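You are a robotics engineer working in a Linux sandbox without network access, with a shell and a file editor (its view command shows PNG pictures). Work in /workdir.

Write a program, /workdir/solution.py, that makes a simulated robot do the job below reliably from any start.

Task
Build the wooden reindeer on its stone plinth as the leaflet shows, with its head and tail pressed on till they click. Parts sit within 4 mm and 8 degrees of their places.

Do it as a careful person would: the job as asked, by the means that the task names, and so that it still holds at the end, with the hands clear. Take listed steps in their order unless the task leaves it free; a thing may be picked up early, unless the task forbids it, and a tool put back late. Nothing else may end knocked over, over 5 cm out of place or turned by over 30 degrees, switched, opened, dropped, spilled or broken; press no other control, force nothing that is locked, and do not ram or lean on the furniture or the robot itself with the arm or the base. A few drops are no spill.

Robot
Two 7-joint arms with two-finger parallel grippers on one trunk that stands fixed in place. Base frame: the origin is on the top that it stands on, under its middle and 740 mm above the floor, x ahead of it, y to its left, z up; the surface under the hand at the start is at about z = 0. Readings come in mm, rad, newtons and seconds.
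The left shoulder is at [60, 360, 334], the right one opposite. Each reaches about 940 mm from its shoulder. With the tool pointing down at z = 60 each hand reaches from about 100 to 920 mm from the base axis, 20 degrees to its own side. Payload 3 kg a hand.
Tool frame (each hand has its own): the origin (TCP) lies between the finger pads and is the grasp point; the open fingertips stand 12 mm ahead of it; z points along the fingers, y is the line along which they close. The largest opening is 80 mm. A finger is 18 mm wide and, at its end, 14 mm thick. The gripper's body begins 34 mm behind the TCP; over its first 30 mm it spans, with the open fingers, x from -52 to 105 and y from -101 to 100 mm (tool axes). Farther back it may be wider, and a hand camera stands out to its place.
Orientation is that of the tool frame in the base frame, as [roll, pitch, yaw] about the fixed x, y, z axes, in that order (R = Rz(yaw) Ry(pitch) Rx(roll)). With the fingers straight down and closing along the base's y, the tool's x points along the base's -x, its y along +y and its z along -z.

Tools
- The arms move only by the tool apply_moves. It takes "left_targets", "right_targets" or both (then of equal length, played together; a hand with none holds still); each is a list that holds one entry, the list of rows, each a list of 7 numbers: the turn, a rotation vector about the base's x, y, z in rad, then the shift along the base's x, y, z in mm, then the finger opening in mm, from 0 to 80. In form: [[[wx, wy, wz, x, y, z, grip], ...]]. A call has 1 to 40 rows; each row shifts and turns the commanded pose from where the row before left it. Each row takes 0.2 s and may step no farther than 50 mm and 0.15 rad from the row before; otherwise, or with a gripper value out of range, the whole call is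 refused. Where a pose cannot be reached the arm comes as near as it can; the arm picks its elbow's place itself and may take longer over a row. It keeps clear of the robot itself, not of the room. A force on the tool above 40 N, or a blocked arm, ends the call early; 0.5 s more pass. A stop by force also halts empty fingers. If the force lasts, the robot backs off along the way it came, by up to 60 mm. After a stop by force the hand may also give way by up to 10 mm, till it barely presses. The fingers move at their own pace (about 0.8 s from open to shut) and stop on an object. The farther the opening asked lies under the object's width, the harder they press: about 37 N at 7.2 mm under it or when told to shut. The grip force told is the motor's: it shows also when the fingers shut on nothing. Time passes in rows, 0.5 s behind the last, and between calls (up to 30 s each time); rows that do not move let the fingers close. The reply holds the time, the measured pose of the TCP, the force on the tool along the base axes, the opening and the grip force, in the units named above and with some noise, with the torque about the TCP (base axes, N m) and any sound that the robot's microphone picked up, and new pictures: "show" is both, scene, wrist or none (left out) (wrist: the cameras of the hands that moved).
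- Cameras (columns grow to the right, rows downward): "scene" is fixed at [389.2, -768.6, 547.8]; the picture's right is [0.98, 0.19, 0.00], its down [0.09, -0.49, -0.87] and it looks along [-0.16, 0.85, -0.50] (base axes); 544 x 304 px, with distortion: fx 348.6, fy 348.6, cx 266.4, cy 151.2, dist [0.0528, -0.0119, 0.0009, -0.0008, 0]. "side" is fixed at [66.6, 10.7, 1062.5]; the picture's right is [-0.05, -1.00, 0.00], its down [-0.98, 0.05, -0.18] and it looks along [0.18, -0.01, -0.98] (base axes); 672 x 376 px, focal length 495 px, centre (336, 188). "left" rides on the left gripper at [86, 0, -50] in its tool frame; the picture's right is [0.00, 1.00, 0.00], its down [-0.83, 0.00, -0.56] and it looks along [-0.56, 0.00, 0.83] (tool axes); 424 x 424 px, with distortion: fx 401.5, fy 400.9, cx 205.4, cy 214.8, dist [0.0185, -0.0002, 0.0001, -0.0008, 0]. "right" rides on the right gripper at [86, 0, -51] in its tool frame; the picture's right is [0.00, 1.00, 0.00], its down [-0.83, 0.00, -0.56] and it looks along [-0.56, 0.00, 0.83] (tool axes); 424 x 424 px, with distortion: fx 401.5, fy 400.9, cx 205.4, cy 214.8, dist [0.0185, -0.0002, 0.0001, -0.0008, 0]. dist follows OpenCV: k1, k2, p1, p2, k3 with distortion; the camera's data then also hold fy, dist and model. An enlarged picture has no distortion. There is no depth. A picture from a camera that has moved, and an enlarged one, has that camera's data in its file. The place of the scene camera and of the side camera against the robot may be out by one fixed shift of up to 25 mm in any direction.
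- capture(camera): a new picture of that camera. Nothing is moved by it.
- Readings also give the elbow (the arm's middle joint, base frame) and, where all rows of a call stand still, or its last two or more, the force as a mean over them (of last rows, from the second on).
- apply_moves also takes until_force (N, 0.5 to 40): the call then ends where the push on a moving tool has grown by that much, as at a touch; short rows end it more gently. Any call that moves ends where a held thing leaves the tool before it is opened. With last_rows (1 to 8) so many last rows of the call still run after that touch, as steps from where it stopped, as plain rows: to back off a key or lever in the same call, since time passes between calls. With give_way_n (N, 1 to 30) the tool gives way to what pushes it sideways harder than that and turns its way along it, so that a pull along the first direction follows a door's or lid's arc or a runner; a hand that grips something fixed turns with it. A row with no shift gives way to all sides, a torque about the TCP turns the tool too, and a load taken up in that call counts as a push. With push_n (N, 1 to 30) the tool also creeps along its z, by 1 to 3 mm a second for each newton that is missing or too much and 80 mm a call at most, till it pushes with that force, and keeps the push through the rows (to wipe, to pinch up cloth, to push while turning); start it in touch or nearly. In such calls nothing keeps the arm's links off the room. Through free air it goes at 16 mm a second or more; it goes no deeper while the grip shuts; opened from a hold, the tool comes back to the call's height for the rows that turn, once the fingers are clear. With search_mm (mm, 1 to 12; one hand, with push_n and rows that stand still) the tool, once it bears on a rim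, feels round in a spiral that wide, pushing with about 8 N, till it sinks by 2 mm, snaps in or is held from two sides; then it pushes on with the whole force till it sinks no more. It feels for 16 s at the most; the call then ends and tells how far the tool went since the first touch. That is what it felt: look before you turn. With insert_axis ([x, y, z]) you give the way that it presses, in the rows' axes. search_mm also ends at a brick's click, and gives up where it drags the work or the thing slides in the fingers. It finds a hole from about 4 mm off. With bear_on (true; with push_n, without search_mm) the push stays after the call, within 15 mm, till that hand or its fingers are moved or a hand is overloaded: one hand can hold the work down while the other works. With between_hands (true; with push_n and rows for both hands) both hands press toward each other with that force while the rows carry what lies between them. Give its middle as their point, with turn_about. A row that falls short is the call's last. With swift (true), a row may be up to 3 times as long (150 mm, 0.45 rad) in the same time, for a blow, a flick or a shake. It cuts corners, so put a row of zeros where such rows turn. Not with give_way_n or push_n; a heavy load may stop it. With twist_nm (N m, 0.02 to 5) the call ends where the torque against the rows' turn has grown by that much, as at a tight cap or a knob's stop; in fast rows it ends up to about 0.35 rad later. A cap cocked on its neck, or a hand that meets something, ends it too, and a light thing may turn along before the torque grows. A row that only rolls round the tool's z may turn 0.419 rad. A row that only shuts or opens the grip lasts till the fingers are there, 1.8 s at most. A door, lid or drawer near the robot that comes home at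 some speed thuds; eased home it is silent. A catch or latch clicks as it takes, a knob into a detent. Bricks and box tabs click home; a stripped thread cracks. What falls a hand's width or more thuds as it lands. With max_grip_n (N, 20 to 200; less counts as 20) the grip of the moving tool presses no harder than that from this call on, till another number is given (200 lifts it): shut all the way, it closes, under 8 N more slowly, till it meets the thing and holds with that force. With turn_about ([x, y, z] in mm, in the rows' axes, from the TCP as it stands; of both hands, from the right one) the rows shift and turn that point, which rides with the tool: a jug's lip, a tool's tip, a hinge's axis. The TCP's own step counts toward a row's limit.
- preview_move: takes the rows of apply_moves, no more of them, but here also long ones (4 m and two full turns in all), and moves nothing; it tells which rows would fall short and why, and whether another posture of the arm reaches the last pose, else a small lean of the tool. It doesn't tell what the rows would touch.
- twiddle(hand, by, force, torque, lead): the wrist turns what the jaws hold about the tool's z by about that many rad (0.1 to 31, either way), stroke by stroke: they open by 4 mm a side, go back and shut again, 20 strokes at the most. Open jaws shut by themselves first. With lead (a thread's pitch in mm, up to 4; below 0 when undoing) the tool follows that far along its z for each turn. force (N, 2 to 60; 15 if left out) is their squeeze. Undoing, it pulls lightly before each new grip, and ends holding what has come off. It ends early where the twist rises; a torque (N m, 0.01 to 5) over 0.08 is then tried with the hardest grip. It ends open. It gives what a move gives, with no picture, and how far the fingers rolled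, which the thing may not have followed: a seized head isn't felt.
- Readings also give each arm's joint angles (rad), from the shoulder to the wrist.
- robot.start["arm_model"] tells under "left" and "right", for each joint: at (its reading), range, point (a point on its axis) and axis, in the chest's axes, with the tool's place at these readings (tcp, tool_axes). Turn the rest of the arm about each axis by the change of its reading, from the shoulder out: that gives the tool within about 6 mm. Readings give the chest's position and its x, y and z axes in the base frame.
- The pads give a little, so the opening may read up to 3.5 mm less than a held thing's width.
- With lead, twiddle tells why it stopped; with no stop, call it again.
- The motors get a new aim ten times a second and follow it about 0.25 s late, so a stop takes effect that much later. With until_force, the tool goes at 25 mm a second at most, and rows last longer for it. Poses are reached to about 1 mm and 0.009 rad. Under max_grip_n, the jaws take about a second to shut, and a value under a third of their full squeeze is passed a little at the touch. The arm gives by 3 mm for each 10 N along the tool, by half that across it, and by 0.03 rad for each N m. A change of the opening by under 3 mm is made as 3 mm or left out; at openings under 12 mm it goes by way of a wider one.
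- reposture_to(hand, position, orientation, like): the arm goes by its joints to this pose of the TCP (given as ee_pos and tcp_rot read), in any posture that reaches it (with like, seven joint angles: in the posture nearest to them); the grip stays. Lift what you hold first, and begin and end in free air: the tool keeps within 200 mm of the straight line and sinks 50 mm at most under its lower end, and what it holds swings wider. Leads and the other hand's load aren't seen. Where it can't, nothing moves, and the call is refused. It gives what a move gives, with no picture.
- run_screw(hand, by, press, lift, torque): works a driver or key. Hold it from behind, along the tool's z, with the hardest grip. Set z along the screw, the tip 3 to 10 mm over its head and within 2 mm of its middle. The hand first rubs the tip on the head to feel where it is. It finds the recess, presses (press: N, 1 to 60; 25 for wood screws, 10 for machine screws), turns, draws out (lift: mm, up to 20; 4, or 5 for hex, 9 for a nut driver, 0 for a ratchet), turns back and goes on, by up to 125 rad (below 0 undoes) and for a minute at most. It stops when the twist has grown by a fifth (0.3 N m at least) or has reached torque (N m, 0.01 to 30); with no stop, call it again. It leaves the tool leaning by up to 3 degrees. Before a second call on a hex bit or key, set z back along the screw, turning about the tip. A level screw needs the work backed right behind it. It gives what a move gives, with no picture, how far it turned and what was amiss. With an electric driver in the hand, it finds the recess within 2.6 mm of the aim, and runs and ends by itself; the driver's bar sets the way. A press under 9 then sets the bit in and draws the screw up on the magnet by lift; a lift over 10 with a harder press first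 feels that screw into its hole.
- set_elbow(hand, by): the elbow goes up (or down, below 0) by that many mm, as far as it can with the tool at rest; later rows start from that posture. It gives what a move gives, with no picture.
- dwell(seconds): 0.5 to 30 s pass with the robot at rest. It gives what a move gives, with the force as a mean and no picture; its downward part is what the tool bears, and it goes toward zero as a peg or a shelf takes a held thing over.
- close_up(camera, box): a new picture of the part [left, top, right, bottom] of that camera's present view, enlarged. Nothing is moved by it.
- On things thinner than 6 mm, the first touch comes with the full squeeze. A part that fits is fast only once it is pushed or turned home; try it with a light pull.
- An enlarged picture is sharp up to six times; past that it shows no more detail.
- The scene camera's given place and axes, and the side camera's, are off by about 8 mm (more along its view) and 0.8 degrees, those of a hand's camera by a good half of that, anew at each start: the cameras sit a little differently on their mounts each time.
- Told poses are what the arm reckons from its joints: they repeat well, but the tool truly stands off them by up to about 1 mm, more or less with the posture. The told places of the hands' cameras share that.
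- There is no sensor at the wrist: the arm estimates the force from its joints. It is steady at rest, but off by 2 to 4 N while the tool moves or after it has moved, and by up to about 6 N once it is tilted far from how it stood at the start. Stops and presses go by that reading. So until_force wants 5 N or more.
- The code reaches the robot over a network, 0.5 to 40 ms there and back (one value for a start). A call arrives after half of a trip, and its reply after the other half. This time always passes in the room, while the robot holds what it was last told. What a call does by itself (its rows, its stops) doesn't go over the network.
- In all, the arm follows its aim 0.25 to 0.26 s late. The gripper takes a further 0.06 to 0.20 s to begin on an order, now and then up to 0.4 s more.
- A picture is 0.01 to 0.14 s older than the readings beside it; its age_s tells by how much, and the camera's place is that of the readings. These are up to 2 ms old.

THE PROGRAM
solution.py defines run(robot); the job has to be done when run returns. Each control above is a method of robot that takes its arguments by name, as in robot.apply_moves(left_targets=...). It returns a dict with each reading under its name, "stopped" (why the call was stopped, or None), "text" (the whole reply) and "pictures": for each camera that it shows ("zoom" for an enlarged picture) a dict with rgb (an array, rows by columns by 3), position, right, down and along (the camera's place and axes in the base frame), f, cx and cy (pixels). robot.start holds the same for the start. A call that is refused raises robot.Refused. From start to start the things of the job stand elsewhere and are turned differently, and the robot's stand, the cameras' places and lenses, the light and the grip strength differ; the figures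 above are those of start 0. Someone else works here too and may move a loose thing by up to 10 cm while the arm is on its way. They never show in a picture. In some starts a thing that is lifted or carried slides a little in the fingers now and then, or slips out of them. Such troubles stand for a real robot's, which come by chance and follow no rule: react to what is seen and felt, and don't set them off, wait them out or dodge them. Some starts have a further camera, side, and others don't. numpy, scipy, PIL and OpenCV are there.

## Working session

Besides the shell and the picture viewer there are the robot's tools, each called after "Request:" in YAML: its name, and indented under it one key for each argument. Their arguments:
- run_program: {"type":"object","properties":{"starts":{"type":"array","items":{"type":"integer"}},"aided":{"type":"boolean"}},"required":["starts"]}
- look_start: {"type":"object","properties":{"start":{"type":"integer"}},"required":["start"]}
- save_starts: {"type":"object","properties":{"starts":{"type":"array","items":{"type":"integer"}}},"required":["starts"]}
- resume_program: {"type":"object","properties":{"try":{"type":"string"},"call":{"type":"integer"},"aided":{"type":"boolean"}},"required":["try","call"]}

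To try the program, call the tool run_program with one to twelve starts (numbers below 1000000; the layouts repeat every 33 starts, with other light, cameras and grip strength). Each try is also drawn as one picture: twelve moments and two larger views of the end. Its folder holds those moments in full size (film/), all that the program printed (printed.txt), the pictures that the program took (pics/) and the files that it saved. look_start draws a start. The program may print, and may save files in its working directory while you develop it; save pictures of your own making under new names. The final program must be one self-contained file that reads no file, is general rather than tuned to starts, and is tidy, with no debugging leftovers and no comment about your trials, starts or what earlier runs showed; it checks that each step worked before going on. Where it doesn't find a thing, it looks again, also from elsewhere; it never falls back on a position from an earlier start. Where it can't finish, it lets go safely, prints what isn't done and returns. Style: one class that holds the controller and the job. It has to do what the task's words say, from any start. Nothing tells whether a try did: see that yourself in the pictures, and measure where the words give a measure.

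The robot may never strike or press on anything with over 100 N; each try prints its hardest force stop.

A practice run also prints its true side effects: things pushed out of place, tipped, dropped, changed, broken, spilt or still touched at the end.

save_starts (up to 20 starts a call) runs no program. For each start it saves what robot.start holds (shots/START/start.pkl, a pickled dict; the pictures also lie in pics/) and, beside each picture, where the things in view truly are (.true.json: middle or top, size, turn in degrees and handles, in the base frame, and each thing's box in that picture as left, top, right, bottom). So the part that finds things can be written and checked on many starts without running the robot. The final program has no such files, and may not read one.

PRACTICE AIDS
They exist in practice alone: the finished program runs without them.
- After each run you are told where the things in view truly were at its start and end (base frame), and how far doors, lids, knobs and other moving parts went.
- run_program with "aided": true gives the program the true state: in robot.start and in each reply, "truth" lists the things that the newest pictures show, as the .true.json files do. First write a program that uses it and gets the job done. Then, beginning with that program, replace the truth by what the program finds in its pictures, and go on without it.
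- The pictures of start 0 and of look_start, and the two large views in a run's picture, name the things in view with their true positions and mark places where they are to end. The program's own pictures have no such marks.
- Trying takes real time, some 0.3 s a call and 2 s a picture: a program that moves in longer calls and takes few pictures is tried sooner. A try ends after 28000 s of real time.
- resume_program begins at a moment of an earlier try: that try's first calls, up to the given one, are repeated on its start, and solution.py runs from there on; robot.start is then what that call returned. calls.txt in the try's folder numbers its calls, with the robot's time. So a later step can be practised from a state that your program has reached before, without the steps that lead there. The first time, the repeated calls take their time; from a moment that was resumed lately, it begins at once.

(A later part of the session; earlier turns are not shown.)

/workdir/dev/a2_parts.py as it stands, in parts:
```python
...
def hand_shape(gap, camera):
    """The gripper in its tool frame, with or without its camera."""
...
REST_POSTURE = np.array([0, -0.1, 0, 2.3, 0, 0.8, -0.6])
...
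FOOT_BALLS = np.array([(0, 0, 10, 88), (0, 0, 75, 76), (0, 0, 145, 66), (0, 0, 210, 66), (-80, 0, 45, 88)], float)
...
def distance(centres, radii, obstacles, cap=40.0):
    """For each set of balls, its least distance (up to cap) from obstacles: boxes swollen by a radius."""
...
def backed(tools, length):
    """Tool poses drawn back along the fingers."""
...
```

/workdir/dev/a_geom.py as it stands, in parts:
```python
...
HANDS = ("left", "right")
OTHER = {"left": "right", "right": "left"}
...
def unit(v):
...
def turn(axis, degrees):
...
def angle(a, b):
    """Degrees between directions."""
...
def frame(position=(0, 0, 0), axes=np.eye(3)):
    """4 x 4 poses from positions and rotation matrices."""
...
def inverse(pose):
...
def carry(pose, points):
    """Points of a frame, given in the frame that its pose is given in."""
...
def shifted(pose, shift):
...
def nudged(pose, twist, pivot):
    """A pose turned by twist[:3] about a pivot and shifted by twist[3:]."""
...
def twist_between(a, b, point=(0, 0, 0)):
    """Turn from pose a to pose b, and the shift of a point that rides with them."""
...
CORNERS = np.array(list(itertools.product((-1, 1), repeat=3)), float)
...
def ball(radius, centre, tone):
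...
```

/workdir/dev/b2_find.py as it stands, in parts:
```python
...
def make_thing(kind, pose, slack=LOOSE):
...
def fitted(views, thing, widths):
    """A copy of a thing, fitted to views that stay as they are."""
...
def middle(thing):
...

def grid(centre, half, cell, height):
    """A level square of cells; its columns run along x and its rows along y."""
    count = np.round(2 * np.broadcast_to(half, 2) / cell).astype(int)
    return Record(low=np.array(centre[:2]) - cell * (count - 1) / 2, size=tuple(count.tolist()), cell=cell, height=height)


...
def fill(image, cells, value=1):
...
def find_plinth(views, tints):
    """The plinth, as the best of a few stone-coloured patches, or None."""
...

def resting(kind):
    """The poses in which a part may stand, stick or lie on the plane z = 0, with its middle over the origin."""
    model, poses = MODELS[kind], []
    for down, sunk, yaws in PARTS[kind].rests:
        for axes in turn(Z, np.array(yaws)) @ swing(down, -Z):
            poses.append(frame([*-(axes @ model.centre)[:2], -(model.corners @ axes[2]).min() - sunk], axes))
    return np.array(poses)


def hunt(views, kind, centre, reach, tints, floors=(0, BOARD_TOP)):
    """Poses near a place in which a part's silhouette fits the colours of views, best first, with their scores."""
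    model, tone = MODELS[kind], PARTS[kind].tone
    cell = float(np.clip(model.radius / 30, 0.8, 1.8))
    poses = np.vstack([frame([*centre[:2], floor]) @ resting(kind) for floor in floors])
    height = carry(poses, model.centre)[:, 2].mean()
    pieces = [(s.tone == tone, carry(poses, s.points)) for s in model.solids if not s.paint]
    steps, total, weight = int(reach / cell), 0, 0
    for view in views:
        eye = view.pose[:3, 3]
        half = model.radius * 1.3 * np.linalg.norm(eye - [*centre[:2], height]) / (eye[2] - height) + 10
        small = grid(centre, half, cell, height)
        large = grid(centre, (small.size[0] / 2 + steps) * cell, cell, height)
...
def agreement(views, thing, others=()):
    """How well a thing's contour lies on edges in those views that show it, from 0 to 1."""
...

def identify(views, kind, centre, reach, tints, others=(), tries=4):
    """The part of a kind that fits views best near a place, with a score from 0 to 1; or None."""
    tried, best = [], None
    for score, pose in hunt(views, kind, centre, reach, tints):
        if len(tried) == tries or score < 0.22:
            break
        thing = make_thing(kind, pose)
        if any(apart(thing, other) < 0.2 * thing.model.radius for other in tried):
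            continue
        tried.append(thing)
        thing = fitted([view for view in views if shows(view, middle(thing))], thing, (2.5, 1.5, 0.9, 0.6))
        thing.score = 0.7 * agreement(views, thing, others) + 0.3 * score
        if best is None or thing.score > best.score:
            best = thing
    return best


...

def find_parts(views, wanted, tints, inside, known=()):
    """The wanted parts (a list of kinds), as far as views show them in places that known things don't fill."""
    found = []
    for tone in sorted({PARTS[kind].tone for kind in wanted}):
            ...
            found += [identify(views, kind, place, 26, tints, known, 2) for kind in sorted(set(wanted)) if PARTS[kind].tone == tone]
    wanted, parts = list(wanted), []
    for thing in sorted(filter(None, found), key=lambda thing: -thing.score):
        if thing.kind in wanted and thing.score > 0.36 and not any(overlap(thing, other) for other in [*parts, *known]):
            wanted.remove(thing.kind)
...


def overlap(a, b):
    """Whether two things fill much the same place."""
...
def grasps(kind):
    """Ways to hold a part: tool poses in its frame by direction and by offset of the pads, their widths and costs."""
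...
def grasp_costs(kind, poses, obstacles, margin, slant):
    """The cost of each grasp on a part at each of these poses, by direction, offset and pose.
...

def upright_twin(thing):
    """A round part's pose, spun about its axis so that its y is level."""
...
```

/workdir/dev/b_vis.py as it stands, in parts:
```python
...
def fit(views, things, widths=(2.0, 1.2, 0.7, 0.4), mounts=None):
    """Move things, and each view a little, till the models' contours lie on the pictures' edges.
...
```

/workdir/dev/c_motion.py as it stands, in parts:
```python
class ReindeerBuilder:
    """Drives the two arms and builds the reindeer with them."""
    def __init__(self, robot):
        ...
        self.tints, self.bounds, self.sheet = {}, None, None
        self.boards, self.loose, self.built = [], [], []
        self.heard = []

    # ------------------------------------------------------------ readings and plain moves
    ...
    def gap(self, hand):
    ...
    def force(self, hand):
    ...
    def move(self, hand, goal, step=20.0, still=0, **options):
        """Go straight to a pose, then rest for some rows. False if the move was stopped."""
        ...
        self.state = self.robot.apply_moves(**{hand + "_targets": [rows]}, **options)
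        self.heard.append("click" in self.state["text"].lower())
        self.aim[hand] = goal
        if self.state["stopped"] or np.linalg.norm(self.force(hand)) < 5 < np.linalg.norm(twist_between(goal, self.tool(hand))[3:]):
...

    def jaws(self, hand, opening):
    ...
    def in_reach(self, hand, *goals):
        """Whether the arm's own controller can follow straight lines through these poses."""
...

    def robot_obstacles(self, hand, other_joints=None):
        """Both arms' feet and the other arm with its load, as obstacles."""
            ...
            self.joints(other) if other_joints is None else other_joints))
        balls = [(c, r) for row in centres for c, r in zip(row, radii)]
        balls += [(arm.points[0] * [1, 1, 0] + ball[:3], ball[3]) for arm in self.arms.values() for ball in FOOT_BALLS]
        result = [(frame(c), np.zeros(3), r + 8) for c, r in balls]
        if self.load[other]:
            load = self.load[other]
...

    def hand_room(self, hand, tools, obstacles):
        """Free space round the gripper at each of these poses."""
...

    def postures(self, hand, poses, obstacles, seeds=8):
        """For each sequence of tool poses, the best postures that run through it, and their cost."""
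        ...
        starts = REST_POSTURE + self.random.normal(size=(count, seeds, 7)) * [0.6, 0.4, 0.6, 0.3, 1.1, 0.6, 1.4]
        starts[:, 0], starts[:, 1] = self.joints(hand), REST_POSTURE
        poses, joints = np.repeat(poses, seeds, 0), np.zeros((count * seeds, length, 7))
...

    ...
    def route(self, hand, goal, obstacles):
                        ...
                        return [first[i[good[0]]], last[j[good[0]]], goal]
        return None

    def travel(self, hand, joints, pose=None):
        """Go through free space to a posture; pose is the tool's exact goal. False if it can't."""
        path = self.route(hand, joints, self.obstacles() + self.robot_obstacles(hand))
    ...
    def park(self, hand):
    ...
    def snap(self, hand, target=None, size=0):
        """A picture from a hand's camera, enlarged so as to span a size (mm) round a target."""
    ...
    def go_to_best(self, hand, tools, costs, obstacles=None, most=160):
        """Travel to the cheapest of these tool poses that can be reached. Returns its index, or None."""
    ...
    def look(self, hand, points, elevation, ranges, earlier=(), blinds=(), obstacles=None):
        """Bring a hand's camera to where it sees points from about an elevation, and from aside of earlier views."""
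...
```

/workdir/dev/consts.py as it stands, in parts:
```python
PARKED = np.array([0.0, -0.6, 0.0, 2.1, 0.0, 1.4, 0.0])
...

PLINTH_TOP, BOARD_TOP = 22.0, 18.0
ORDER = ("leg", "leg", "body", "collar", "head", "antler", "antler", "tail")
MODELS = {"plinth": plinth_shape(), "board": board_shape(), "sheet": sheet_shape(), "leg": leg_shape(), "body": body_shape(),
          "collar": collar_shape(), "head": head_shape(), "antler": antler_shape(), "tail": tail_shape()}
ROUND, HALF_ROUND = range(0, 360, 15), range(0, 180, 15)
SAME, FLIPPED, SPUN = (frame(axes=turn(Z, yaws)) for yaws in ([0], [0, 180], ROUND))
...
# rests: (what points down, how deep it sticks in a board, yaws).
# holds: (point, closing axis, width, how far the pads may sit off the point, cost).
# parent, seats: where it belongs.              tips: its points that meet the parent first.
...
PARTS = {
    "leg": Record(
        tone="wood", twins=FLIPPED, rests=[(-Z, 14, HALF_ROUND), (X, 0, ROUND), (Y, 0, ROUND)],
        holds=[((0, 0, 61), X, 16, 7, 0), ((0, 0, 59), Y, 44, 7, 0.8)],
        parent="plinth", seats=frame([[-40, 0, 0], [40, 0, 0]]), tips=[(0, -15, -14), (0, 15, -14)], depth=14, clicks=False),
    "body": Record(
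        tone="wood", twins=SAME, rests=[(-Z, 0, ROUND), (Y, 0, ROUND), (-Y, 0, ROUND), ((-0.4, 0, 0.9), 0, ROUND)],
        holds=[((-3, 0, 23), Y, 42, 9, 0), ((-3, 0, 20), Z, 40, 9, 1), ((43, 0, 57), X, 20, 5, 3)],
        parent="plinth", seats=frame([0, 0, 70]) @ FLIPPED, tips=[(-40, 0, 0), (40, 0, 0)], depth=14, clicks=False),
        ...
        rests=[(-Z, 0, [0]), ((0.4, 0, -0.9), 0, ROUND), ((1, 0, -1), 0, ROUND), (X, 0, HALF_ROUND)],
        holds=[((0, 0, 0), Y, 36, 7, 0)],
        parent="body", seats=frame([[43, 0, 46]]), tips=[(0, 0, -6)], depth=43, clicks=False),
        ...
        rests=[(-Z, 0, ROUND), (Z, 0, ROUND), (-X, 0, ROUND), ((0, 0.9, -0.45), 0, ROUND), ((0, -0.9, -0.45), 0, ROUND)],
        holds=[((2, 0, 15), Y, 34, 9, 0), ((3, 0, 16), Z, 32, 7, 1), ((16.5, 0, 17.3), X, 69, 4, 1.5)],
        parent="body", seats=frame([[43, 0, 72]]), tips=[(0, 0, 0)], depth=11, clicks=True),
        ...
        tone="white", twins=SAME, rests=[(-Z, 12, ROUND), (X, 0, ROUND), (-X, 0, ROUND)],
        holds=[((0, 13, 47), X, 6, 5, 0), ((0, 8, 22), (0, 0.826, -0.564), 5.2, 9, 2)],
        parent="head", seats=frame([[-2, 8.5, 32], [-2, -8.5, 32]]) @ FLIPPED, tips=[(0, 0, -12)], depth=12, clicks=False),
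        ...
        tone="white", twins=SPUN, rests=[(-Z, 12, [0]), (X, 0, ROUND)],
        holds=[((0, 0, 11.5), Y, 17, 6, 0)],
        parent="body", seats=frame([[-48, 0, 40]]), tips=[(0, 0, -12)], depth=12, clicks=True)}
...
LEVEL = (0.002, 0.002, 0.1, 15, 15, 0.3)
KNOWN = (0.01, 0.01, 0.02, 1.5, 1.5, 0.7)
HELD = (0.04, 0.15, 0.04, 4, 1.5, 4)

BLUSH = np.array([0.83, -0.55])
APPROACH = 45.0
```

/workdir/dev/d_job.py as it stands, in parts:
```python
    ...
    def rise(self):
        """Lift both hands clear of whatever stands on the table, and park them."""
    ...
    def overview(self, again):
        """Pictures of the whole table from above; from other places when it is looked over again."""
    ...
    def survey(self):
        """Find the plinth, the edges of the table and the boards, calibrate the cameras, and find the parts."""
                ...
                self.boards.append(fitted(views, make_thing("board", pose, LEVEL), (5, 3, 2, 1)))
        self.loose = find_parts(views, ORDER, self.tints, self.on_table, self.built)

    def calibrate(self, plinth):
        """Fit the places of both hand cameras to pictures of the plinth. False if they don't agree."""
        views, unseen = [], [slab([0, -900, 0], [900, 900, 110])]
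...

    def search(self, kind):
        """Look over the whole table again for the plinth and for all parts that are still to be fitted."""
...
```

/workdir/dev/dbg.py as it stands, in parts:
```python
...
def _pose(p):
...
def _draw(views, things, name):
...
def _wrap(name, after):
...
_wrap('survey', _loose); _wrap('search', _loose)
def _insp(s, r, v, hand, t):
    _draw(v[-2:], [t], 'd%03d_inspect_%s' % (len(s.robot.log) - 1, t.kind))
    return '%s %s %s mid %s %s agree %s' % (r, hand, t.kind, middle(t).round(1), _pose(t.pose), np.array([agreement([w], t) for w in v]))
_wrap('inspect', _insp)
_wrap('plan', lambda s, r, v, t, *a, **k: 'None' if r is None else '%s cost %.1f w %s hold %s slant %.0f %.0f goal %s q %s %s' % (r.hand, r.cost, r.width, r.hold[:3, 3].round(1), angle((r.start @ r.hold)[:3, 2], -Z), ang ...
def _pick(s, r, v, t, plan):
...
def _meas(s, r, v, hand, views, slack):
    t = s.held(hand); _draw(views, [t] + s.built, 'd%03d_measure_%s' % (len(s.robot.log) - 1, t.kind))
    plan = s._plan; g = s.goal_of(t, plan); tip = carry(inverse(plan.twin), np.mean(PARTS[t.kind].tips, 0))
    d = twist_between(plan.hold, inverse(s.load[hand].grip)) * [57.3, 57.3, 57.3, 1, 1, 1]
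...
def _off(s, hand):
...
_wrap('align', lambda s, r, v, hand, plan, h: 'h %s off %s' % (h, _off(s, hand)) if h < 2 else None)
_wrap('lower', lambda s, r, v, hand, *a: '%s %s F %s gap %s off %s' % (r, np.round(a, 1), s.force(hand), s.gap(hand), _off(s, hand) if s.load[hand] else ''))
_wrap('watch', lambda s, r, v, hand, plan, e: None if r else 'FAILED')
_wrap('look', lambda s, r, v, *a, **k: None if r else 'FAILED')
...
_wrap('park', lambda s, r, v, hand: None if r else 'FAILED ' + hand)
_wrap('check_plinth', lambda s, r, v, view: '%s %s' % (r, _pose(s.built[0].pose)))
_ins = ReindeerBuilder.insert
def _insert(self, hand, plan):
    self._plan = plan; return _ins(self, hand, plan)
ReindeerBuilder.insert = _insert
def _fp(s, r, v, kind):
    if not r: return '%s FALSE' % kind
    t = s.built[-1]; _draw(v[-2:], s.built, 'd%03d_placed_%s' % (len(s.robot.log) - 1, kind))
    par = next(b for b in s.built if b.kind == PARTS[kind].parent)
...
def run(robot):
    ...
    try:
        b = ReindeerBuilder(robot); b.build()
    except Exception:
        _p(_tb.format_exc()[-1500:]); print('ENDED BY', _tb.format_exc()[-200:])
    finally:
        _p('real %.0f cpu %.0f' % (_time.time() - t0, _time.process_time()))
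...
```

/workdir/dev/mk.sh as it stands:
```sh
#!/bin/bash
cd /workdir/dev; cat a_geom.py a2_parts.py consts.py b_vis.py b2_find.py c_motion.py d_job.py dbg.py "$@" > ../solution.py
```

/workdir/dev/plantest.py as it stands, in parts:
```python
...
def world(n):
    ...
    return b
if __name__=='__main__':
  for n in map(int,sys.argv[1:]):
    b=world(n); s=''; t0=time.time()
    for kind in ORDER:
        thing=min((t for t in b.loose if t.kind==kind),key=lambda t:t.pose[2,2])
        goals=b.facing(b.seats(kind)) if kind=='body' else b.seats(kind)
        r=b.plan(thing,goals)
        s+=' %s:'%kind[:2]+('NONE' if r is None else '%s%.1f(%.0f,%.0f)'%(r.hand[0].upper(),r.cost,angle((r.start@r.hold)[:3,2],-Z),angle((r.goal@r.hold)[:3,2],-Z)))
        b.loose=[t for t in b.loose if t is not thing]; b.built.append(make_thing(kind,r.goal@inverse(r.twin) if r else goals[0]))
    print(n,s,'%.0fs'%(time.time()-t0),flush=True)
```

```bash
cd /workdir && cp -r dev /tmp/dev_v1 && python3 - <<'EOF'
s=open('dev/d_job.py').read()
head=s[:s.index("    def search(self, kind):")]
head=head.replace("""        self.loose = find_parts(views, ORDER, self.tints, self.on_table, self.built)
""","""        self.loose = find_parts(views, ORDER, self.tints, self.on_table, self.built)
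        if len(self.loose) < len(ORDER):
            self.search()
""")
new='''    def search(self):
        """Look over the whole table again for the plinth and for all parts that are still to be fitted."""
        views = self.overview(True)
        for view in views:
            view.blinds += self.blinds([self.sheet])
        self.follow_plinth(views)
        found = find_parts(views, ORDER[len(self.built) - 1:], self.tints, self.on_table, self.built, self.decoys)
        for old in self.loose:
            missing = sum(thing.kind == old.kind for thing in found + self.built) < ORDER.count(old.kind)
            if missing and not any(overlap(old, new) for new in found):
                found.append(old)
        self.loose = found

    def follow_plinth(self, views):
        """If views show that the plinth has been moved, move all that is built along with it."""
        found, old = find_plinth(views, self.tints), self.built[0].pose
        if found:
            pose = fitted(views, make_thing("plinth", found.pose, LEVEL), (4, 2.5, 1.5, 1)).pose
            motion = min(pose @ FLIPPED, key=lambda twin: angle(twin[:3, 0], old[:3, 0])) @ inverse(old)
            corners = carry(old, found.model.corners)
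            if np.abs(carry(motion, corners) - corners).max() > 2.5:
                for thing in self.built:
                    thing.pose = motion @ thing.pose

    def views_of(self, hand, points, elevation, reach, span, blinds=()):
        """Two pictures of points from different sides, as far as a hand's camera gets there."""
        views = []
        for _ in range(2):
            if self.look(hand, points, elevation, [reach, reach + 60], views, self.blinds([*blinds, self.sheet])):
                views.append(self.snap(hand, np.mean(points, 0), span))
        return views

    def inspect(self, thing, look_round=True):
        """Measure a loose part from close by. If it isn't there, look for it nearby. False if it is gone."""
        hand = min(HANDS, key=lambda h: abs(np.linalg.norm((middle(thing) - self.arms[h].points[0])[:2]) - 330))
        self.park(OTHER[hand])
        others = without(self.loose + self.built, thing)
        points = middle(thing) + 0.3 * thing.model.radius * CORNERS
        views = self.views_of(hand, points, 58, 250, 3.2 * thing.model.radius + 30, others)
        bottom = lowest(thing)
        floors = (bottom, bottom + 12) if bottom > 50 else FLOORS
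        found = identify(views, thing.kind, middle(thing), 16, self.tints, others, 6, floors)
        if found and len(views) == 2 and found.score > 0.48 and not any(overlap(found, other) for other in others):
            thing.pose = fitted(views, make_thing(thing.kind, found.pose), (1, 0.6, 0.4)).pose
            return True
        if look_round:
            views = self.views_of(hand, points, 76, 400, 600, others)
            for found in find_parts(views, [thing.kind], self.tints, self.on_table, others, self.decoys):
                thing.pose = found.pose
                return self.inspect(thing, False)
        return False

    def locate(self, kind):
        """A loose part of this kind, freshly measured; or None after a new search of the table."""
        for thing in sorted((thing for thing in self.loose if thing.kind == kind), key=lambda thing: thing.pose[2, 2])[:1]:
            if self.inspect(thing):
                return thing
            self.loose = without(self.loose, thing)
            self.decoys.append(thing)
        self.search()
        return None

    # ------------------------------------------------------------ planning

    def seats(self, kind):
        """The poses that a part of this kind may still take."""
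        part = PARTS[kind]
        parent = next(thing for thing in self.built if thing.kind == part.parent)
        seats = parent.pose @ part.seats
        if kind == "body":
            first, second = (carry(thing.pose, [0, 0, 84]) for thing in self.built if thing.kind == "leg")
            along = unit((second - first) * [1, 1, 0])
            seats = frame((first + second) / 2 - 14 * Z, np.column_stack([along, np.cross(Z, along), Z])) @ FLIPPED
        taken = [thing.pose[:3, 3] for thing in self.built if thing.kind == kind]
        return np.array([seat for seat in seats if all(np.linalg.norm(seat[:3, 3] - place) > 8 for place in taken)])

    def facing(self, bodies):
        """Of the body's two poses, the one that leaves more room for the work on the head."""
        heads = carry(bodies, [43, 0, 130])
        room = distance(heads[:, None], 0.0, self.obstacles(*self.built, *self.loose)[1:], 170)
        shoulders = np.array([arm.points[0] for arm in self.arms.values()])
        reach = np.linalg.norm(heads[:, None, :2] - shoulders[:, :2], axis=2)
        return bodies[[np.argmax(room - 0.5 * np.maximum(0, 400 - reach).sum(1) - 0.05 * reach[:, 1])]]

    def free_rests(self, thing, downs):
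        """Poses in which a part could lie on free spots of the table, with one of these sides down."""
        places = np.array([(x, y, 10.0) for x in range(150, 640, 20)
                           for y in range(int(self.bounds.right) + 110, int(self.bounds.left) - 80, 20)])
        room = distance(places[:, None], 0.0, self.obstacles(thing)[1:] + self.feet(), 130)
        room -= np.linalg.norm(places[:, :2] - [350, 0], axis=1) / 50
        spots = []
        while len(spots) < 5 and room.max() > thing.model.radius + 12:
            spots.append(places[room.argmax()] * [1, 1, 0])
            room[np.linalg.norm(places - spots[-1], axis=1) < 130] = 0
        poses = resting(thing.model, [(down, 0, range(0, 360, 45)) for down in downs])
        return (frame(np.reshape(spots, (-1, 1, 3))) @ poses).reshape(-1, 4, 4)

    def efforts(self, thing, poses, rises, costs, onward, most):
        """Grasp costs with the arms' effort added, by hand, direction, offset and pose; and the arms' postures.

        Postures are sought for so many grasps as promise most with their onward costs: drawn back, at the
        part, and risen with it.
        """
        holds, bound = grasps(thing.kind)[0], costs + onward[..., None]
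        order = np.argsort(bound.min(1), axis=None)[:min(most, np.isfinite(bound.min(1)).sum())]
        way, pose = np.unravel_index(order, bound[:, 0].shape)
        tools = poses[pose] @ holds[way, bound[way, :, pose].argmin(1)]
        effort = np.full((2,) + bound[:, 0].shape, np.inf)
        joints = np.zeros(effort.shape + (3, 7))
        for k, hand in enumerate(HANDS if len(order) else ()):
            joints[k, way, pose], effort[k, way, pose] = self.postures(
                hand, course(tools, rises[pose]), self.obstacles(thing) + self.robot_obstacles(hand, PARKED), 6)
        for hand, miss in self.misses:
            alike = (np.abs(tools - miss)[:, :3] < [0.4, 0.4, 0.4, 20]).all((1, 2))
            effort[HANDS.index(hand), way[alike], pose[alike]] += 4
        return costs + effort[:, :, None], joints

    def plan(self, thing, goals, detour, margin):
        """The best hand, grasp and postures to take a part to one of these goals, or None.

        With a detour the part may instead be laid down where it can be taken in a better way.
        """
        kind, twins = thing.kind, PARTS[thing.kind].twins
        holds, widths, own = grasps(kind)
        starts, ends = upright_twin(thing) @ twins, (goals[:, None] @ twins).reshape(-1, 4, 4)
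        top = max(carry(other.pose, other.model.corners)[:, 2].max() for other in self.built)
        heights = np.maximum(top + 22 - carry(ends, thing.model.corners)[..., 2].min(1), PARTS[kind].depth + 40)
        fixed, most = self.obstacles(thing) + self.feet(), 1400 if detour else 400
        picks = grasp_costs(kind, starts, fixed, margin, 60) + own[..., None]
        places, place_joints = self.efforts(
            thing, ends, heights, grasp_costs(kind, ends, fixed, 4, 45), own if detour else picks.min(2), most)
        rests = self.free_rests(thing, PARTS[kind].lays) if detour else []
        if len(rests):
            rises = np.full(len(rests), LIFT)
            lays, lay_joints = self.efforts(thing, rests, rises, grasp_costs(kind, rests, fixed, 6, 60), own, most)
            onward = places.min(3)
            for _ in range(3):
                via = lays + (lays + (onward + own)[..., None]).min((0, 1, 2)) + 0.5
                onward = np.minimum(onward, via.min(3))
            ends, heights = np.vstack([ends, rests]), np.r_[heights, rises]
            places, place_joints = np.concatenate([places, via], 3), np.concatenate([place_joints, lay_joints], 2)
        picks, pick_joints = self.efforts(thing, starts, np.full(len(starts), LIFT), picks, places.min((0, 3)), most)
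        total = picks.min(3) + places.min(3)
        best = k, way, offset = np.unravel_index(total.argmin(), total.shape)
        if not np.isfinite(total[best]):
            return None
        i, j = picks[best].argmin(), places[best].argmin()
        return Record(cost=total[best], hand=HANDS[k], hold=holds[way, offset], width=widths[way], margin=margin,
                      start=starts[i], pick_joints=pick_joints[k, way, i], final=j < len(ends) - len(rests),
                      twin=twins[j % len(twins)], goal=ends[j], height=heights[j], place_joints=place_joints[k, way, j])

    def best_plan(self, thing):
        """A direct plan if there is a good one; else one with a detour, or with less room for the fingers."""
        seats = self.seats(thing.kind)
        choices = [self.facing(seats), seats] if thing.kind == "body" else [seats]
        plans = []
        for goals, detour, margin in [(choices[0], False, 6), (choices[0], True, 6), (choices[-1], True, 3.5)]:
            plans += filter(None, [self.plan(thing, goals, detour, margin)])
            if any(plan.cost < (16 if detour else 7) for plan in plans):
                break
        return min(plans, key=lambda plan: plan.cost, default=None)

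    # ------------------------------------------------------------ taking a part and laying it down

    def settle(self, hand, goal, point=(0, 0, 0), within=0.35):
        """Go to a pose, and make up for what the arm falls short of it at a point (in the tool frame)."""
        near = np.linalg.norm(goal[:3, 3] - self.tool(hand)[:3, 3]) < 3
        self.move(hand, self.corrected(hand, goal) if near else goal, 8, still=1)
        for _ in range(5):
            error = twist_between(self.tool(hand), goal, point)
            if np.linalg.norm(error[3:5]) < within and abs(error[5]) < 2 * within and np.linalg.norm(error[:3]) < 0.012:
                break
            if np.linalg.norm(error[3:]) > 4:
                break
            self.move(hand, nudged(self.aim[hand], 0.8 * error, carry(self.aim[hand], point)), 8, still=1)

    def corrected(self, hand, goal):
        """The aim that brings the tool to a goal if the arm stays as far off its aim as it is now."""
        return goal @ inverse(self.tool(hand)) @ self.aim[hand]

    def lower(self, hand, length, force, step):
        """Go down till the push has grown by a force. True if it has."""
        count = int(np.ceil(length / (30 * step)))
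        return any(not self.move(hand, shifted(self.aim[hand], -length / count * Z), step, until_force=force)
                   for _ in range(count))

    def holding(self, hand):
        """Whether the fingers still press on something."""
        return self.state[hand + "_grip_force"] > 5 and self.gap(hand) > 2

    def held(self, hand):
        """The held part, where the hand's reading puts it."""
        load, tool = self.load[hand], self.tool(hand)
        load.thing.pose, load.thing.slack, load.thing.slack_axes = tool @ load.grip, HELD, tool[:3, :3]
        load.thing.pivot = carry(inverse(load.grip), [0, 0, 3])
        return load.thing

    def reach_for(self, thing, plan):
        """Bring the open fingers round a part. False if it isn't where it was, or if they don't get there."""
        hand, others = plan.hand, without(self.loose + self.built, thing)
        thing.pose = plan.start
        self.park(OTHER[hand])
        self.jaws(hand, plan.width + 2 * plan.margin)
        if self.travel(hand, plan.pick_joints[0], backed(thing.pose @ plan.hold, APPROACH)):
            view = self.snap(hand, middle(thing), 2.6 * thing.model.radius + 20)
            seen = fitted([view], make_thing(thing.kind, thing.pose, KNOWN), (1.5, 1, 0.6, 0.4))
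            if agreement([view], seen, others) < 0.35:
                return False
            thing.pose = seen.pose
            grasp = thing.pose @ plan.hold
            if self.in_reach(hand, grasp, shifted(grasp, 30 * Z)):
                if self.move(hand, backed(grasp, 4), 6, until_force=9):
                    self.settle(hand, backed(grasp, 3), within=0.6)
                    self.move(hand, self.corrected(hand, grasp), 1, until_force=7)
                if np.linalg.norm(twist_between(grasp, self.tool(hand))[3:]) < 2.8:
                    return True
                self.move(hand, backed(grasp, APPROACH), 6)
        self.misses.append((hand, plan.start @ plan.hold))
        return False

    def pick(self, thing, plan):
        """Take a part and lift it. False if it isn't in the hand afterwards."""
        hand = plan.hand
        if not self.reach_for(thing, plan):
            return False
        self.jaws(hand, 0)
        self.loose = without(self.loose, thing)
        self.load[hand] = Record(thing=thing, opening=plan.width + 8, grip=inverse(plan.hold))
        if not (self.holding(hand) and -8 < self.gap(hand) - plan.width < 4):
            self.misses.append((hand, plan.start @ plan.hold))
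            self.loose.append(self.let_go(hand))
            return False
        for height, step in ((16, 3), (LIFT - 16, 10)):
            if self.holding(hand):
                self.move(hand, shifted(self.aim[hand], height * Z), step)
        return self.holding(hand)

    def let_go(self, hand):
        """Open the fingers and draw the hand back along them. Returns the part that they held."""
        thing, opening = self.held(hand), self.load[hand].opening
        self.load[hand] = None
        self.jaws(hand, opening)
        self.move(hand, backed(self.aim[hand], APPROACH), 6)
        return make_thing(thing.kind, thing.pose)

    def lay_down(self, hand):
        """Lower the held part till it touches the table, and let go of it."""
        self.lower(hand, lowest(self.held(hand)) - 20, 8, 5)
        if self.holding(hand):
            self.lower(hand, 23, 6, 1.2)
        self.loose.append(fallen(self.let_go(hand)))

    def put_away(self, hand):
        """Lay the held part on a free spot of the table, in whichever way the grip allows."""
        thing, obstacles = self.held(hand), self.obstacles() + self.feet()
        self.move(hand, shifted(self.aim[hand], 40 * Z), 6)
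        self.park(OTHER[hand])
        rests = self.free_rests(thing, PARTS[thing.kind].lays + [-thing.pose[2, :3]])
        tools = rests @ inverse(self.load[hand].grip)
        costs = np.maximum(0, 1 - self.hand_room(hand, tools, obstacles)) + (angle(tools[:, :3, 2], -Z) / 45) ** 2
        if self.holding(hand) and self.go_to_best(hand, shifted(tools, LIFT * Z), costs) is not None:
            self.lay_down(hand)

    def clear_hand(self, hand):
        """Empty a hand after a step went wrong. A part that has left it is expected below it."""
        if self.load[hand] and self.holding(hand):
            self.put_away(hand)
        if self.load[hand] and not self.holding(hand):
            self.loose.append(fallen(self.held(hand)))
            self.load[hand] = None
            self.move(hand, shifted(self.aim[hand], 30 * Z), 10)

    # ------------------------------------------------------------ fitting a part

    def goal_of(self, kind, plan):
        """The free seat next to the planned one, turned as the plan has it."""
        return min(self.seats(kind) @ plan.twin,
                   key=lambda goal: np.linalg.norm(twist_between(goal, plan.goal) * [100, 100, 100, 1, 1, 1]))

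    def carry_over(self, hand, goal, plan):
        """Carry the held part to where it hovers over a goal. False if it doesn't get there."""
        tool = goal @ inverse(self.load[hand].grip)
        self.park(OTHER[hand])
        joints, cost = self.postures(hand, course(tool[None], [plan.height]), self.obstacles() + self.robot_obstacles(hand),
                                     12, plan.place_joints[0])
        if np.isfinite(cost[0]) and self.travel(hand, joints[0, 2], shifted(tool, plan.height * Z)):
            plan.place_joints = joints[0]
            return self.holding(hand)
        if self.holding(hand):
            self.misses.append((hand, tool))
        return False

    def watch(self, hand, plan, earlier=()):
        """Bring the other hand's camera to where it sees the held part meet its seat."""
        thing = self.held(hand)
        part, goal = PARTS[thing.kind], self.goal_of(thing.kind, plan)
        hover = shifted(goal, (part.depth + 9) * Z)
        entries = carry(goal @ inverse(plan.twin), part.tips) + (part.depth + 1) * Z
        points = np.vstack([entries + offset for offset in (4 * X, -4 * X, 4 * Y, -4 * Y, 6 * Z)])
        blinds = self.blinds(self.built + self.loose + [self.sheet]) + [
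            (thing.model, hover, -0.2), (hand_shape(round(self.gap(hand)), True), hover @ inverse(self.load[hand].grip), 3)]
        obstacles = self.obstacles() + self.robot_obstacles(OTHER[hand], np.vstack([self.joints(hand), plan.place_joints]))
        return self.look(OTHER[hand], points, 25, [200, 260, 330, 420], earlier, blinds, obstacles)

    def stands_still(self, camera):
        """Whether a camera sees what is built where it was. If not, it looks for the plinth from above."""
        view, things = self.snap(camera), [make_thing(thing.kind, thing.pose, KNOWN) for thing in self.built]
        fit([view], things, (2, 1.2, 0.7))
        if max(agreement([view], thing, without(things, thing)) for thing in things) > 0.45:
            return True
        self.follow_plinth(self.views_of(camera, [middle(self.built[0])], 62, 430, 900))
        return False

    def close_view(self, camera, thing, goal):
        """A picture that spans a part and its seat."""
        points = np.vstack([carry(pose, thing.model.corners) for pose in (thing.pose, goal)])
        return self.snap(camera, (points.min(0) + points.max(0)) / 2, np.linalg.norm(np.ptp(points, axis=0)) + 25)

    def measure(self, hand, views, slack):
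        """Fit the held part and what it goes onto to views. False if the part isn't seen well."""
        thing, tool = self.held(hand), self.tool(hand)
        thing.slack = slack
        for other in self.built:
            other.slack = KNOWN
        best = fitted(views, thing, (3, 2, 1.2, 0.7))
        if agreement(views, best, self.built) < 0.6 and slack is HELD:
            pivot, tries = carry(thing.pose, thing.pivot), [best]
            for tilt, x, z in itertools.product((-0.35, 0, 0.35), (-6, 0, 6), (-6, 0, 6, 12, 18)):
                start = copy.copy(thing)
                start.pose = nudged(thing.pose, np.r_[tilt * tool[:3, 1], tool[:3, :3] @ [x, 0, z]], pivot)
                tries.append(fitted(views, start, (3, 2, 1.2, 0.7)))
            best = max(tries, key=lambda candidate: agreement(views, candidate, self.built))
        if agreement(views, best, self.built) < 0.4:
            return False
        thing.pose = best.pose
        fit(views, [thing] + self.built, (1.5, 1, 0.6, 0.4))
        self.load[hand].grip = inverse(tool) @ thing.pose
        return True

    def align(self, hand, plan, height):
        """Hold the part over its seat, at a height above where they meet."""
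        kind, grip = self.held(hand).kind, self.load[hand].grip
        tip = carry(grip @ inverse(plan.twin), np.mean(PARTS[kind].tips, 0))
        goal = shifted(self.goal_of(kind, plan), (PARTS[kind].depth + height) * Z)
        self.settle(hand, goal @ inverse(grip), tip, 0.3 if height < 5 else 1.5)

    def line_up(self, hand, plan):
        """Bring the held part to just above its seat, by the pictures of both hands. False if it isn't seen well."""
        observer, kind = OTHER[hand], self.held(hand).kind
        self.align(hand, plan, 9)
        goal = self.goal_of(kind, plan)
        views = [self.close_view(h, self.held(hand), goal) for h in (observer, hand)]
        if self.holding(hand) and self.watch(hand, plan, views[:1]):
            views.append(self.close_view(observer, self.held(hand), goal))
        if not (self.holding(hand) and self.measure(hand, views, HELD)):
            return False
        self.align(hand, plan, 2)
        if not (self.holding(hand) and self.measure(hand, [self.close_view(h, self.held(hand), goal) for h in HANDS], FIRM)):
            return False
        self.align(hand, plan, 1.2)
        return True

    def shortfall(self, hand, plan):
        """How far the held part stands above its seat."""
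        thing = self.held(hand)
        return thing.pose[2, 3] - self.goal_of(thing.kind, plan)[2, 3]

    def press(self, hand, length):
        """Push down in short steps till something clicks, the push is firm or a length is used up; then ease off."""
        rest, floor = self.force(hand)[2], self.tool(hand)[2, 3] - length
        for _ in range(20):
            push = self.force(hand)[2] - rest
            if self.clicked or push > 31 or self.tool(hand)[2, 3] < floor or self.lower(hand, 2, max(5, 36 - push), 1):
                break
        self.move(hand, self.tool(hand))

    def slide_home(self, hand, plan, feel):
        """Slide the lined-up part onto its seat; if it bears on the rim, maybe feel for the way in. True if it is in."""
        part = PARTS[self.held(hand).kind]
        self.lower(hand, part.depth + 5, 7, 1)
        if feel and self.holding(hand) and self.shortfall(hand, plan) > part.depth - 3:
            self.move(hand, self.aim[hand], still=2, push_n=9, search_mm=3, insert_axis=[0, 0, -1])
            self.aim[hand] = self.tool(hand)
        if not self.holding(hand) or self.shortfall(hand, plan) > part.depth - 3:
            return False
        if part.clicks:
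            self.press(hand, self.shortfall(hand, plan) + 4)
        elif self.shortfall(hand, plan) > 1.5:
            self.lower(hand, self.shortfall(hand, plan) + 5, 14, 0.7)
        return part.clicks or self.shortfall(hand, plan) < 3

    def insert(self, hand, plan):
        """Carry the held part over its seat, line it up and slide it home. False if that didn't work."""
        kind, self.clicked = self.held(hand).kind, False
        for _ in range(2):
            if not (self.carry_over(hand, self.goal_of(kind, plan), plan) and self.watch(hand, plan)):
                return False
            if self.stands_still(OTHER[hand]):
                break
        self.align(hand, plan, 26)
        if self.holding(hand):
            self.measure(hand, [self.close_view(h, self.held(hand), self.held(hand).pose) for h in HANDS], HELD)
        return any(self.holding(hand) and self.line_up(hand, plan) and self.slide_home(hand, plan, attempt > 0)
                   for attempt in range(4))

    def seen_on_seat(self, kind, plan):
        """The part as both hands' cameras see it on or just above its seat, or None."""
        seat = self.goal_of(kind, plan) @ inverse(plan.twin)
        views = [self.close_view(h, make_thing(kind, seat), shifted(seat, 10 * Z)) for h in HANDS]
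        tries = [fitted(views, make_thing(kind, shifted(seat, height * Z), SEATED), (2.5, 1.5, 1, 0.6))
                 for height in np.arange(0, PARTS[kind].depth + 3, 4.5)]
        scores = [agreement(views, thing, self.built) - 0.05 * (k > 0) for k, thing in enumerate(tries)]
        thing = tries[int(np.argmax(scores))]
        if max(scores) < 0.42:
            return None
        fit(views, [thing] + self.built, (1.5, 1, 0.6, 0.4))
        return thing

    def thumb(self, hand, thing):
        """Press on a part's top with the shut fingers."""
        self.park(OTHER[hand])
        self.jaws(hand, 0)
        top = frame(carry(thing.pose, [0, 0, thing.model.corners[:, 2].max()]))
        axes = (turn(Z, ROUND)[:, None] @ turn(Y, [165, 180, 195])).reshape(-1, 3, 3)
        tools = top @ frame(axes=axes) @ frame([0, -7, -12.3])
        room = self.hand_room(hand, shifted(tools, -10 * Z), self.obstacles())
        costs = np.where(room > 3, (angle(tools[:, :3, 2], -Z) / 10) ** 2 + 2 * (1 - room / 40), np.inf)
        self.loose.append(thing)
        if self.go_to_best(hand, shifted(tools, 25 * Z), costs) is not None:
            self.lower(hand, 28, 6, 1)
            self.press(hand, PARTS[thing.kind].depth + 3)
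            self.move(hand, shifted(self.aim[hand], APPROACH * Z), 6)
        self.loose.pop()

    def confirm(self, hand, kind, plan):
        """See that a part sits on its seat, and press it on if it has still to click. Else it counts as loose."""
        part, thing = PARTS[kind], self.seen_on_seat(kind, plan)
        if thing is None:
            return False
        error = twist_between(self.goal_of(kind, plan) @ inverse(plan.twin), thing.pose)
        turned_by = np.degrees(np.linalg.norm(error[:2] if len(part.twins) > 2 else error[:3]))
        if turned_by < 6.5 and np.linalg.norm(error[3:5]) < 3:
            for _ in range(2 * part.clicks):
                if not self.clicked:
                    self.thumb(hand, thing)
                    thing.pose, error[5] = shifted(thing.pose, -error[5] * Z), 0
            if error[5] < 3:
                self.built.append(thing)
                return True
        self.loose.append(thing)
        return False

    def fit_part(self, kind):
        """One attempt to bring a part of this kind to its seat, or nearer to it. True if it sits there afterwards."""
        thing = self.locate(kind)
        plan = thing and self.best_plan(thing)
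        if not plan:
            return False
        hand = plan.hand
        if self.pick(thing, plan):
            if not plan.final:
                if self.carry_over(hand, plan.goal, plan):
                    self.lay_down(hand)
            elif self.insert(hand, plan) or not self.holding(hand):
                released, count = self.let_go(hand), len(self.loose)
                if self.confirm(hand, kind, plan):
                    return True
                if len(self.loose) == count:
                    self.loose.append(fallen(released))
        self.clear_hand(hand)
        return False

    def build(self):
        self.rise()
        self.survey()
        for kind in ORDER:
            if not any(self.fit_part(kind) for _ in range(ATTEMPTS)):
                raise RuntimeError(f"the {kind} could not be fitted")
            if PARTS[kind].clicks and not self.clicked:
                print(f"The {kind} was pressed on firmly, but no click was heard.")

    def withdraw(self):
        """Lay down whatever is still held, and take both hands out of the way."""
        for hand in HANDS:
            self.clear_hand(hand)
        for hand in HANDS:
            self.park(hand)
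'''
open('dev/d_job.py','w').write(head+new)

s=open('dev/c_motion.py').read()
s=s.replace("""        self.boards, self.loose, self.built = [], [], []
        self.heard = []
""","""        self.boards, self.loose, self.built = [], [], []
        self.decoys, self.misses, self.clicked = [], [], False
""")
s=s.replace("""        self.heard.append("click" in self.state["text"].lower())
""","""        self.clicked |= any(sound in str(self.state.get("heard")) for sound in ("snap", "click"))
""")
s=s.replace('''    def robot_obstacles(self, hand, other_joints=None):''','''    def feet(self):
        return [(frame(arm.points[0] * [1, 1, 0] + ball[:3]), np.zeros(3), ball[3] + 8)
                for arm in self.arms.values() for ball in FOOT_BALLS]

    def robot_obstacles(self, hand, other_joints=None):''')
s=s.replace("""        balls = [(c, r) for row in centres for c, r in zip(row, radii)]
        balls += [(arm.points[0] * [1, 1, 0] + ball[:3], ball[3]) for arm in self.arms.values() for ball in FOOT_BALLS]
        result = [(frame(c), np.zeros(3), r + 8) for c, r in balls]
""","""        result = [(frame(c), np.zeros(3), r + 8) for row in centres for c, r in zip(row, radii)] + self.feet()
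""")
s=s.replace("def postures(self, hand, poses, obstacles, seeds=8):","def postures(self, hand, poses, obstacles, seeds, hint=REST_POSTURE):")
s=s.replace("starts[:, 0], starts[:, 1] = self.joints(hand), REST_POSTURE","starts[:, 0], starts[:, 1] = self.joints(hand), hint")
s=s.replace("        return None\n\n\n    def look","        return None\n\n    def look")
open('dev/c_motion.py','w').write(s)

s=open('dev/b2_find.py').read()
s=s.replace('''def resting(kind):
    """The poses in which a part may stand, stick or lie on the plane z = 0, with its middle over the origin."""
    model, poses = MODELS[kind], []
    for down, sunk, yaws in PARTS[kind].rests:''','''def resting(model, rests):
    """The poses in which a part stands, sticks or lies on the plane z = 0, with its middle over the origin."""
    poses = []
    for down, sunk, yaws in rests:''')
s=s.replace("def hunt(views, kind, centre, reach, tints, floors=(0, BOARD_TOP)):","def hunt(views, kind, centre, reach, tints, floors):")
s=s.replace("@ resting(kind) for","@ resting(model, PARTS[kind].rests) for")
s=s.replace("def identify(views, kind, centre, reach, tints, others=(), tries=4):","def identify(views, kind, centre, reach, tints, others, tries, floors=FLOORS):")
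s=s.replace("in hunt(views, kind, centre, reach, tints):","in hunt(views, kind, centre, reach, tints, floors):")
s=s.replace('''def find_parts(views, wanted, tints, inside, known=()):
    """The wanted parts (a list of kinds), as far as views show them in places that known things don't fill."""''','''def find_parts(views, wanted, tints, inside, known, decoys=()):
    """The wanted parts (a list of kinds), as far as views show them in places that known things don't fill.

    Decoys are finds that a closer look didn't bear out; the like of them counts for less.
    """''')
s=s.replace('''    wanted, parts = list(wanted), []
    for thing in sorted(filter(None, found), key=lambda thing: -thing.score):''','''    wanted, found, parts = list(wanted), list(filter(None, found)), []
    for thing in found:
        thing.score -= 0.08 * sum(decoy.kind == thing.kind and overlap(decoy, thing) for decoy in decoys)
    for thing in sorted(found, key=lambda thing: -thing.score):''')
s=s.replace('''def grid(centre,''','''def lowest(thing):
    return carry(thing.pose, thing.model.corners)[:, 2].min()


def fallen(thing):
    """A part as it is expected after it has been let go: on the table below."""
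    return make_thing(thing.kind, shifted(thing.pose, min(0, BOARD_TOP / 2 - lowest(thing)) * Z))


def without(things, thing):
    return [other for other in things if other is not thing]


def grid(centre,''')
s=s.replace('''def upright_twin(''','''def course(tools, rises):
    """For each grasp, the tool's poses: drawn back, at the part, and risen with it."""
    return np.stack([backed(tools, APPROACH), tools, shifted(tools, np.outer(rises, Z))], 1)


def upright_twin(''')
open('dev/b2_find.py','w').write(s)

s=open('dev/consts.py').read()
s=s.replace("PLINTH_TOP, BOARD_TOP = 22.0, 18.0\n","PLINTH_TOP, BOARD_TOP = 22.0, 18.0\nFLOORS = (0, BOARD_TOP)\n")
s=s.replace("# holds:","# lays: the sides on which it may be laid down.\n# holds:")
s=s.replace("holds=[((0, 0, 61), X, 16, 7, 0), ((0, 0, 59), Y, 44, 7, 0.8)],","lays=[X], holds=[((0, 0, 58), X, 16, 7, 0), ((0, 0, 48), Y, 44, 9, 0.8)],")
s=s.replace("holds=[((-3, 0, 23)","lays=[-Z, Y, -Y], holds=[((-3, 0, 22)")
s=s.replace("holds=[((0, 0, 0), Y, 36, 7, 0)]","lays=[-Z], holds=[((0, 0, 0), Y, 36, 7, 0)]")
s=s.replace("holds=[((2, 0, 15), Y","lays=[-Z, Z, -X], holds=[((2, 0, 15), Y")
s=s.replace("holds=[((0, 13, 47), X, 6, 5, 0)","lays=[X, -X], holds=[((0, 17, 39), X, 6, 6, 0)")
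s=s.replace("holds=[((0, 0, 11.5)","lays=[X], holds=[((0, 0, 11.5)")
s=s.replace("HELD = (0.04, 0.15, 0.04, 4, 1.5, 4)\n","SEATED = (0.05, 0.05, 0.1, 2, 2, 3)\nHELD = (0.04, 0.15, 0.04, 4, 1.5, 4)\nFIRM = (0.005, 0.02, 0.005, 0.5, 0.3, 0.5)\n")
s=s.replace("APPROACH = 45.0\n","APPROACH, LIFT = 45.0, 60.0\nATTEMPTS = 10\n")
open('dev/consts.py','w').write(s)

s=open('dev/plantest.py').read()
s=s[:s.index("if __name__")]+'''if __name__=='__main__':
  for n in map(int,sys.argv[1:]):
    b=world(n); s=''; t0=time.time()
    for kind in ORDER:
        thing=min((t for t in b.loose if t.kind==kind),key=lambda t:t.pose[2,2])
        for _ in range(3):
            r=b.best_plan(thing)
            if r is None or r.cost>4 or not r.final or _: s+=' %s:'%kind[:2]+('NONE' if r is None else '%s%.1f(%.0f,%.0f)%s'%(r.hand[0].upper(),r.cost,angle((r.start@r.hold)[:3,2],-Z),angle((r.goal@r.hold)[:3,2],-Z),'' if r.final else '->%s'%r.goal[:2,3].round()))+('' if r is None or r.margin==6 else 'TIGHT')
            if r is None or r.final: break
            thing.pose=r.goal
        b.loose=[t for t in b.loose if t is not thing]; b.built.append(make_thing(kind,r.goal@inverse(r.twin) if r and r.final else b.seats(kind)[0]))
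    print(n,s,'%.0fs'%(time.time()-t0),flush=True)
'''
open('dev/plantest.py','w').write(s)

s=open('dev/dbg.py').read()
s=s.replace("def _insp(s, r, v, hand, t):","def _insp(s, r, v, t, *a):").replace("(r, hand, t.kind, middle(t).round(1), _pose(t.pose), np.array","(r, v[0].hand if v else '', t.kind, middle(t).round(1), _pose(t.pose), np.array")
s=s.replace("_wrap('plan', lambda","_wrap('best_plan', lambda").replace("'%s cost %.1f w %s hold %s slant %.0f %.0f goal %s q %s %s' % (r.hand,","'%s%s cost %.1f w %s hold %s slant %.0f %.0f goal %s q %s %s' % ('' if r.final else 'DETOUR ', r.hand,")
s=s.replace("s.goal_of(t, plan)","s.goal_of(t.kind, plan)")
s=s.replace("_wrap('watch', lambda s, r, v, hand, plan, e:","_wrap('watch', lambda s, r, v, hand, plan, *e:")
s=s.replace("_wrap('check_plinth', lambda s, r, v, view: '%s %s' % (r, _pose(s.built[0].pose)))","""def _ss(s, r, v, cam):
    if not r: _draw(v, s.built, 'd%03d_moved' % (len(s.robot.log) - 1))
    return None if r else 'FALSE %s' % _pose(s.built[0].pose)
_wrap('stands_still', _ss)
_wrap('press', lambda s, r, v, hand, l: 'clicked %s %s' % (s.clicked, _off(s, hand) if s.load[hand] else ''))
_wrap('thumb', lambda s, r, v, *a: 'THUMB')
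_wrap('put_away', lambda s, r, v, *a: 'PUT AWAY')
_wrap('lay_down', lambda s, r, v, *a: 'laid at %s' % middle(s.loose[-1]).round())
_wrap('carry_over', lambda s, r, v, *a: None if r else 'FAILED')
_wrap('line_up', lambda s, r, v, *a: None if r else 'FAILED')
_wrap('slide_home', lambda s, r, v, *a: None if r else 'FAILED')
def _seen(s, r, v, kind, plan):
    _draw(v, s.built + ([r] if r else []), 'd%03d_seat_%s' % (len(s.robot.log) - 1, kind))
    return 'NONE' if r is None else 'agree %s off %s' % (np.array([agreement([w], r, s.built) for w in v]), (twist_between(s.goal_of(kind, plan) @ inverse(plan.twin), r.pose) * [57.3, 57.3, 57.3, 1, 1, 1]).round(1))
_wrap('seen_on_seat', _seen)""")
s=s.replace("_off(s, hand) if s.load[hand] else ''))\n_wrap('watch'","_off(s, hand) if s.load[hand] and s._plan and s._plan.final else '') if a[0] > 2 else None)\n_wrap('watch'")
s=s.replace("""_ins = ReindeerBuilder.insert
def _insert(self, hand, plan):
    self._plan = plan; return _ins(self, hand, plan)
ReindeerBuilder.insert = _insert""","""_pk = ReindeerBuilder.pick
def _pick2(self, thing, plan):
    self._plan = plan; return _pk(self, thing, plan)
ReindeerBuilder.pick = _pick2""")
s=s.replace("t = s.built[-1]; _draw(v[-2:], s.built, 'd%03d_placed_%s' % (len(s.robot.log) - 1, kind))","t = s.built[-1]")
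s=s.replace("b = ReindeerBuilder(robot); b.build()\n","b = ReindeerBuilder(robot)\n        try: b.build()\n        finally: b.withdraw()\n")
open('dev/dbg.py','w').write(s)
EOF
export OMP_NUM_THREADS=1 OPENBLAS_NUM_THREADS=1
./dev/mk.sh; (python3 dev/plantest.py $(seq 0 2 32) > /tmp/pa.txt 2>&1 &) ; timeout 560 python3 dev/plantest.py $(seq 1 2 31) > /tmp/pb.txt 2>&1; sleep 15; cat /tmp/pa.txt /tmp/pb.txt | sort -n
```

```text
                           ~~~~~~~~~^^^^^^^^^^^^^^^^^^^^^^^^^^^^^^
                           ~~~~~~~~~^^^^^^^^^^^^^^^^^^^^^^^^^^^^^^
            ~~~~~~~~~~~~~~~^^^^^^^^^^^^^^^^^^^^^^^^^
            ~~~~~~~~~~~~~~~^^^^^^^^^^^^^^^^^^^^^^^^^
    plans += filter(None, [self.plan(thing, goals, detour, margin)])
    plans += filter(None, [self.plan(thing, goals, detour, margin)])
    r = f(self, *a, **k)
    r = f(self, *a, **k)
    r=b.best_plan(thing)
    r=b.best_plan(thing)
    rests = self.free_rests(thing, PARTS[kind].lays) if detour else []
    rests = self.free_rests(thing, PARTS[kind].lays) if detour else []
    room -= np.linalg.norm(places[:, :2] - [350, 0], axis=1) / 50
    room -= np.linalg.norm(places[:, :2] - [350, 0], axis=1) / 50
  File "/workdir/dev/plantest.py", line 26, in <module>
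  File "/workdir/dev/plantest.py", line 26, in <module>
  File "/workdir/solution.py", line 1356, in free_rests
  File "/workdir/solution.py", line 1356, in free_rests
  File "/workdir/solution.py", line 1398, in plan
  File "/workdir/solution.py", line 1398, in plan
  File "/workdir/solution.py", line 1424, in best_plan
  File "/workdir/solution.py", line 1424, in best_plan
  File "/workdir/solution.py", line 1794, in g
  File "/workdir/solution.py", line 1794, in g
0  ta:L4.7(33,60) 18s
Traceback (most recent call last):
Traceback (most recent call last):
numpy._core._exceptions._UFuncOutputCastingError: Cannot cast ufunc 'subtract' output from dtype('float64') to dtype('int64') with casting rule 'same_kind'
numpy._core._exceptions._UFuncOutputCastingError: Cannot cast ufunc 'subtract' output from dtype('float64') to dtype('int64') with casting rule 'same_kind'
```

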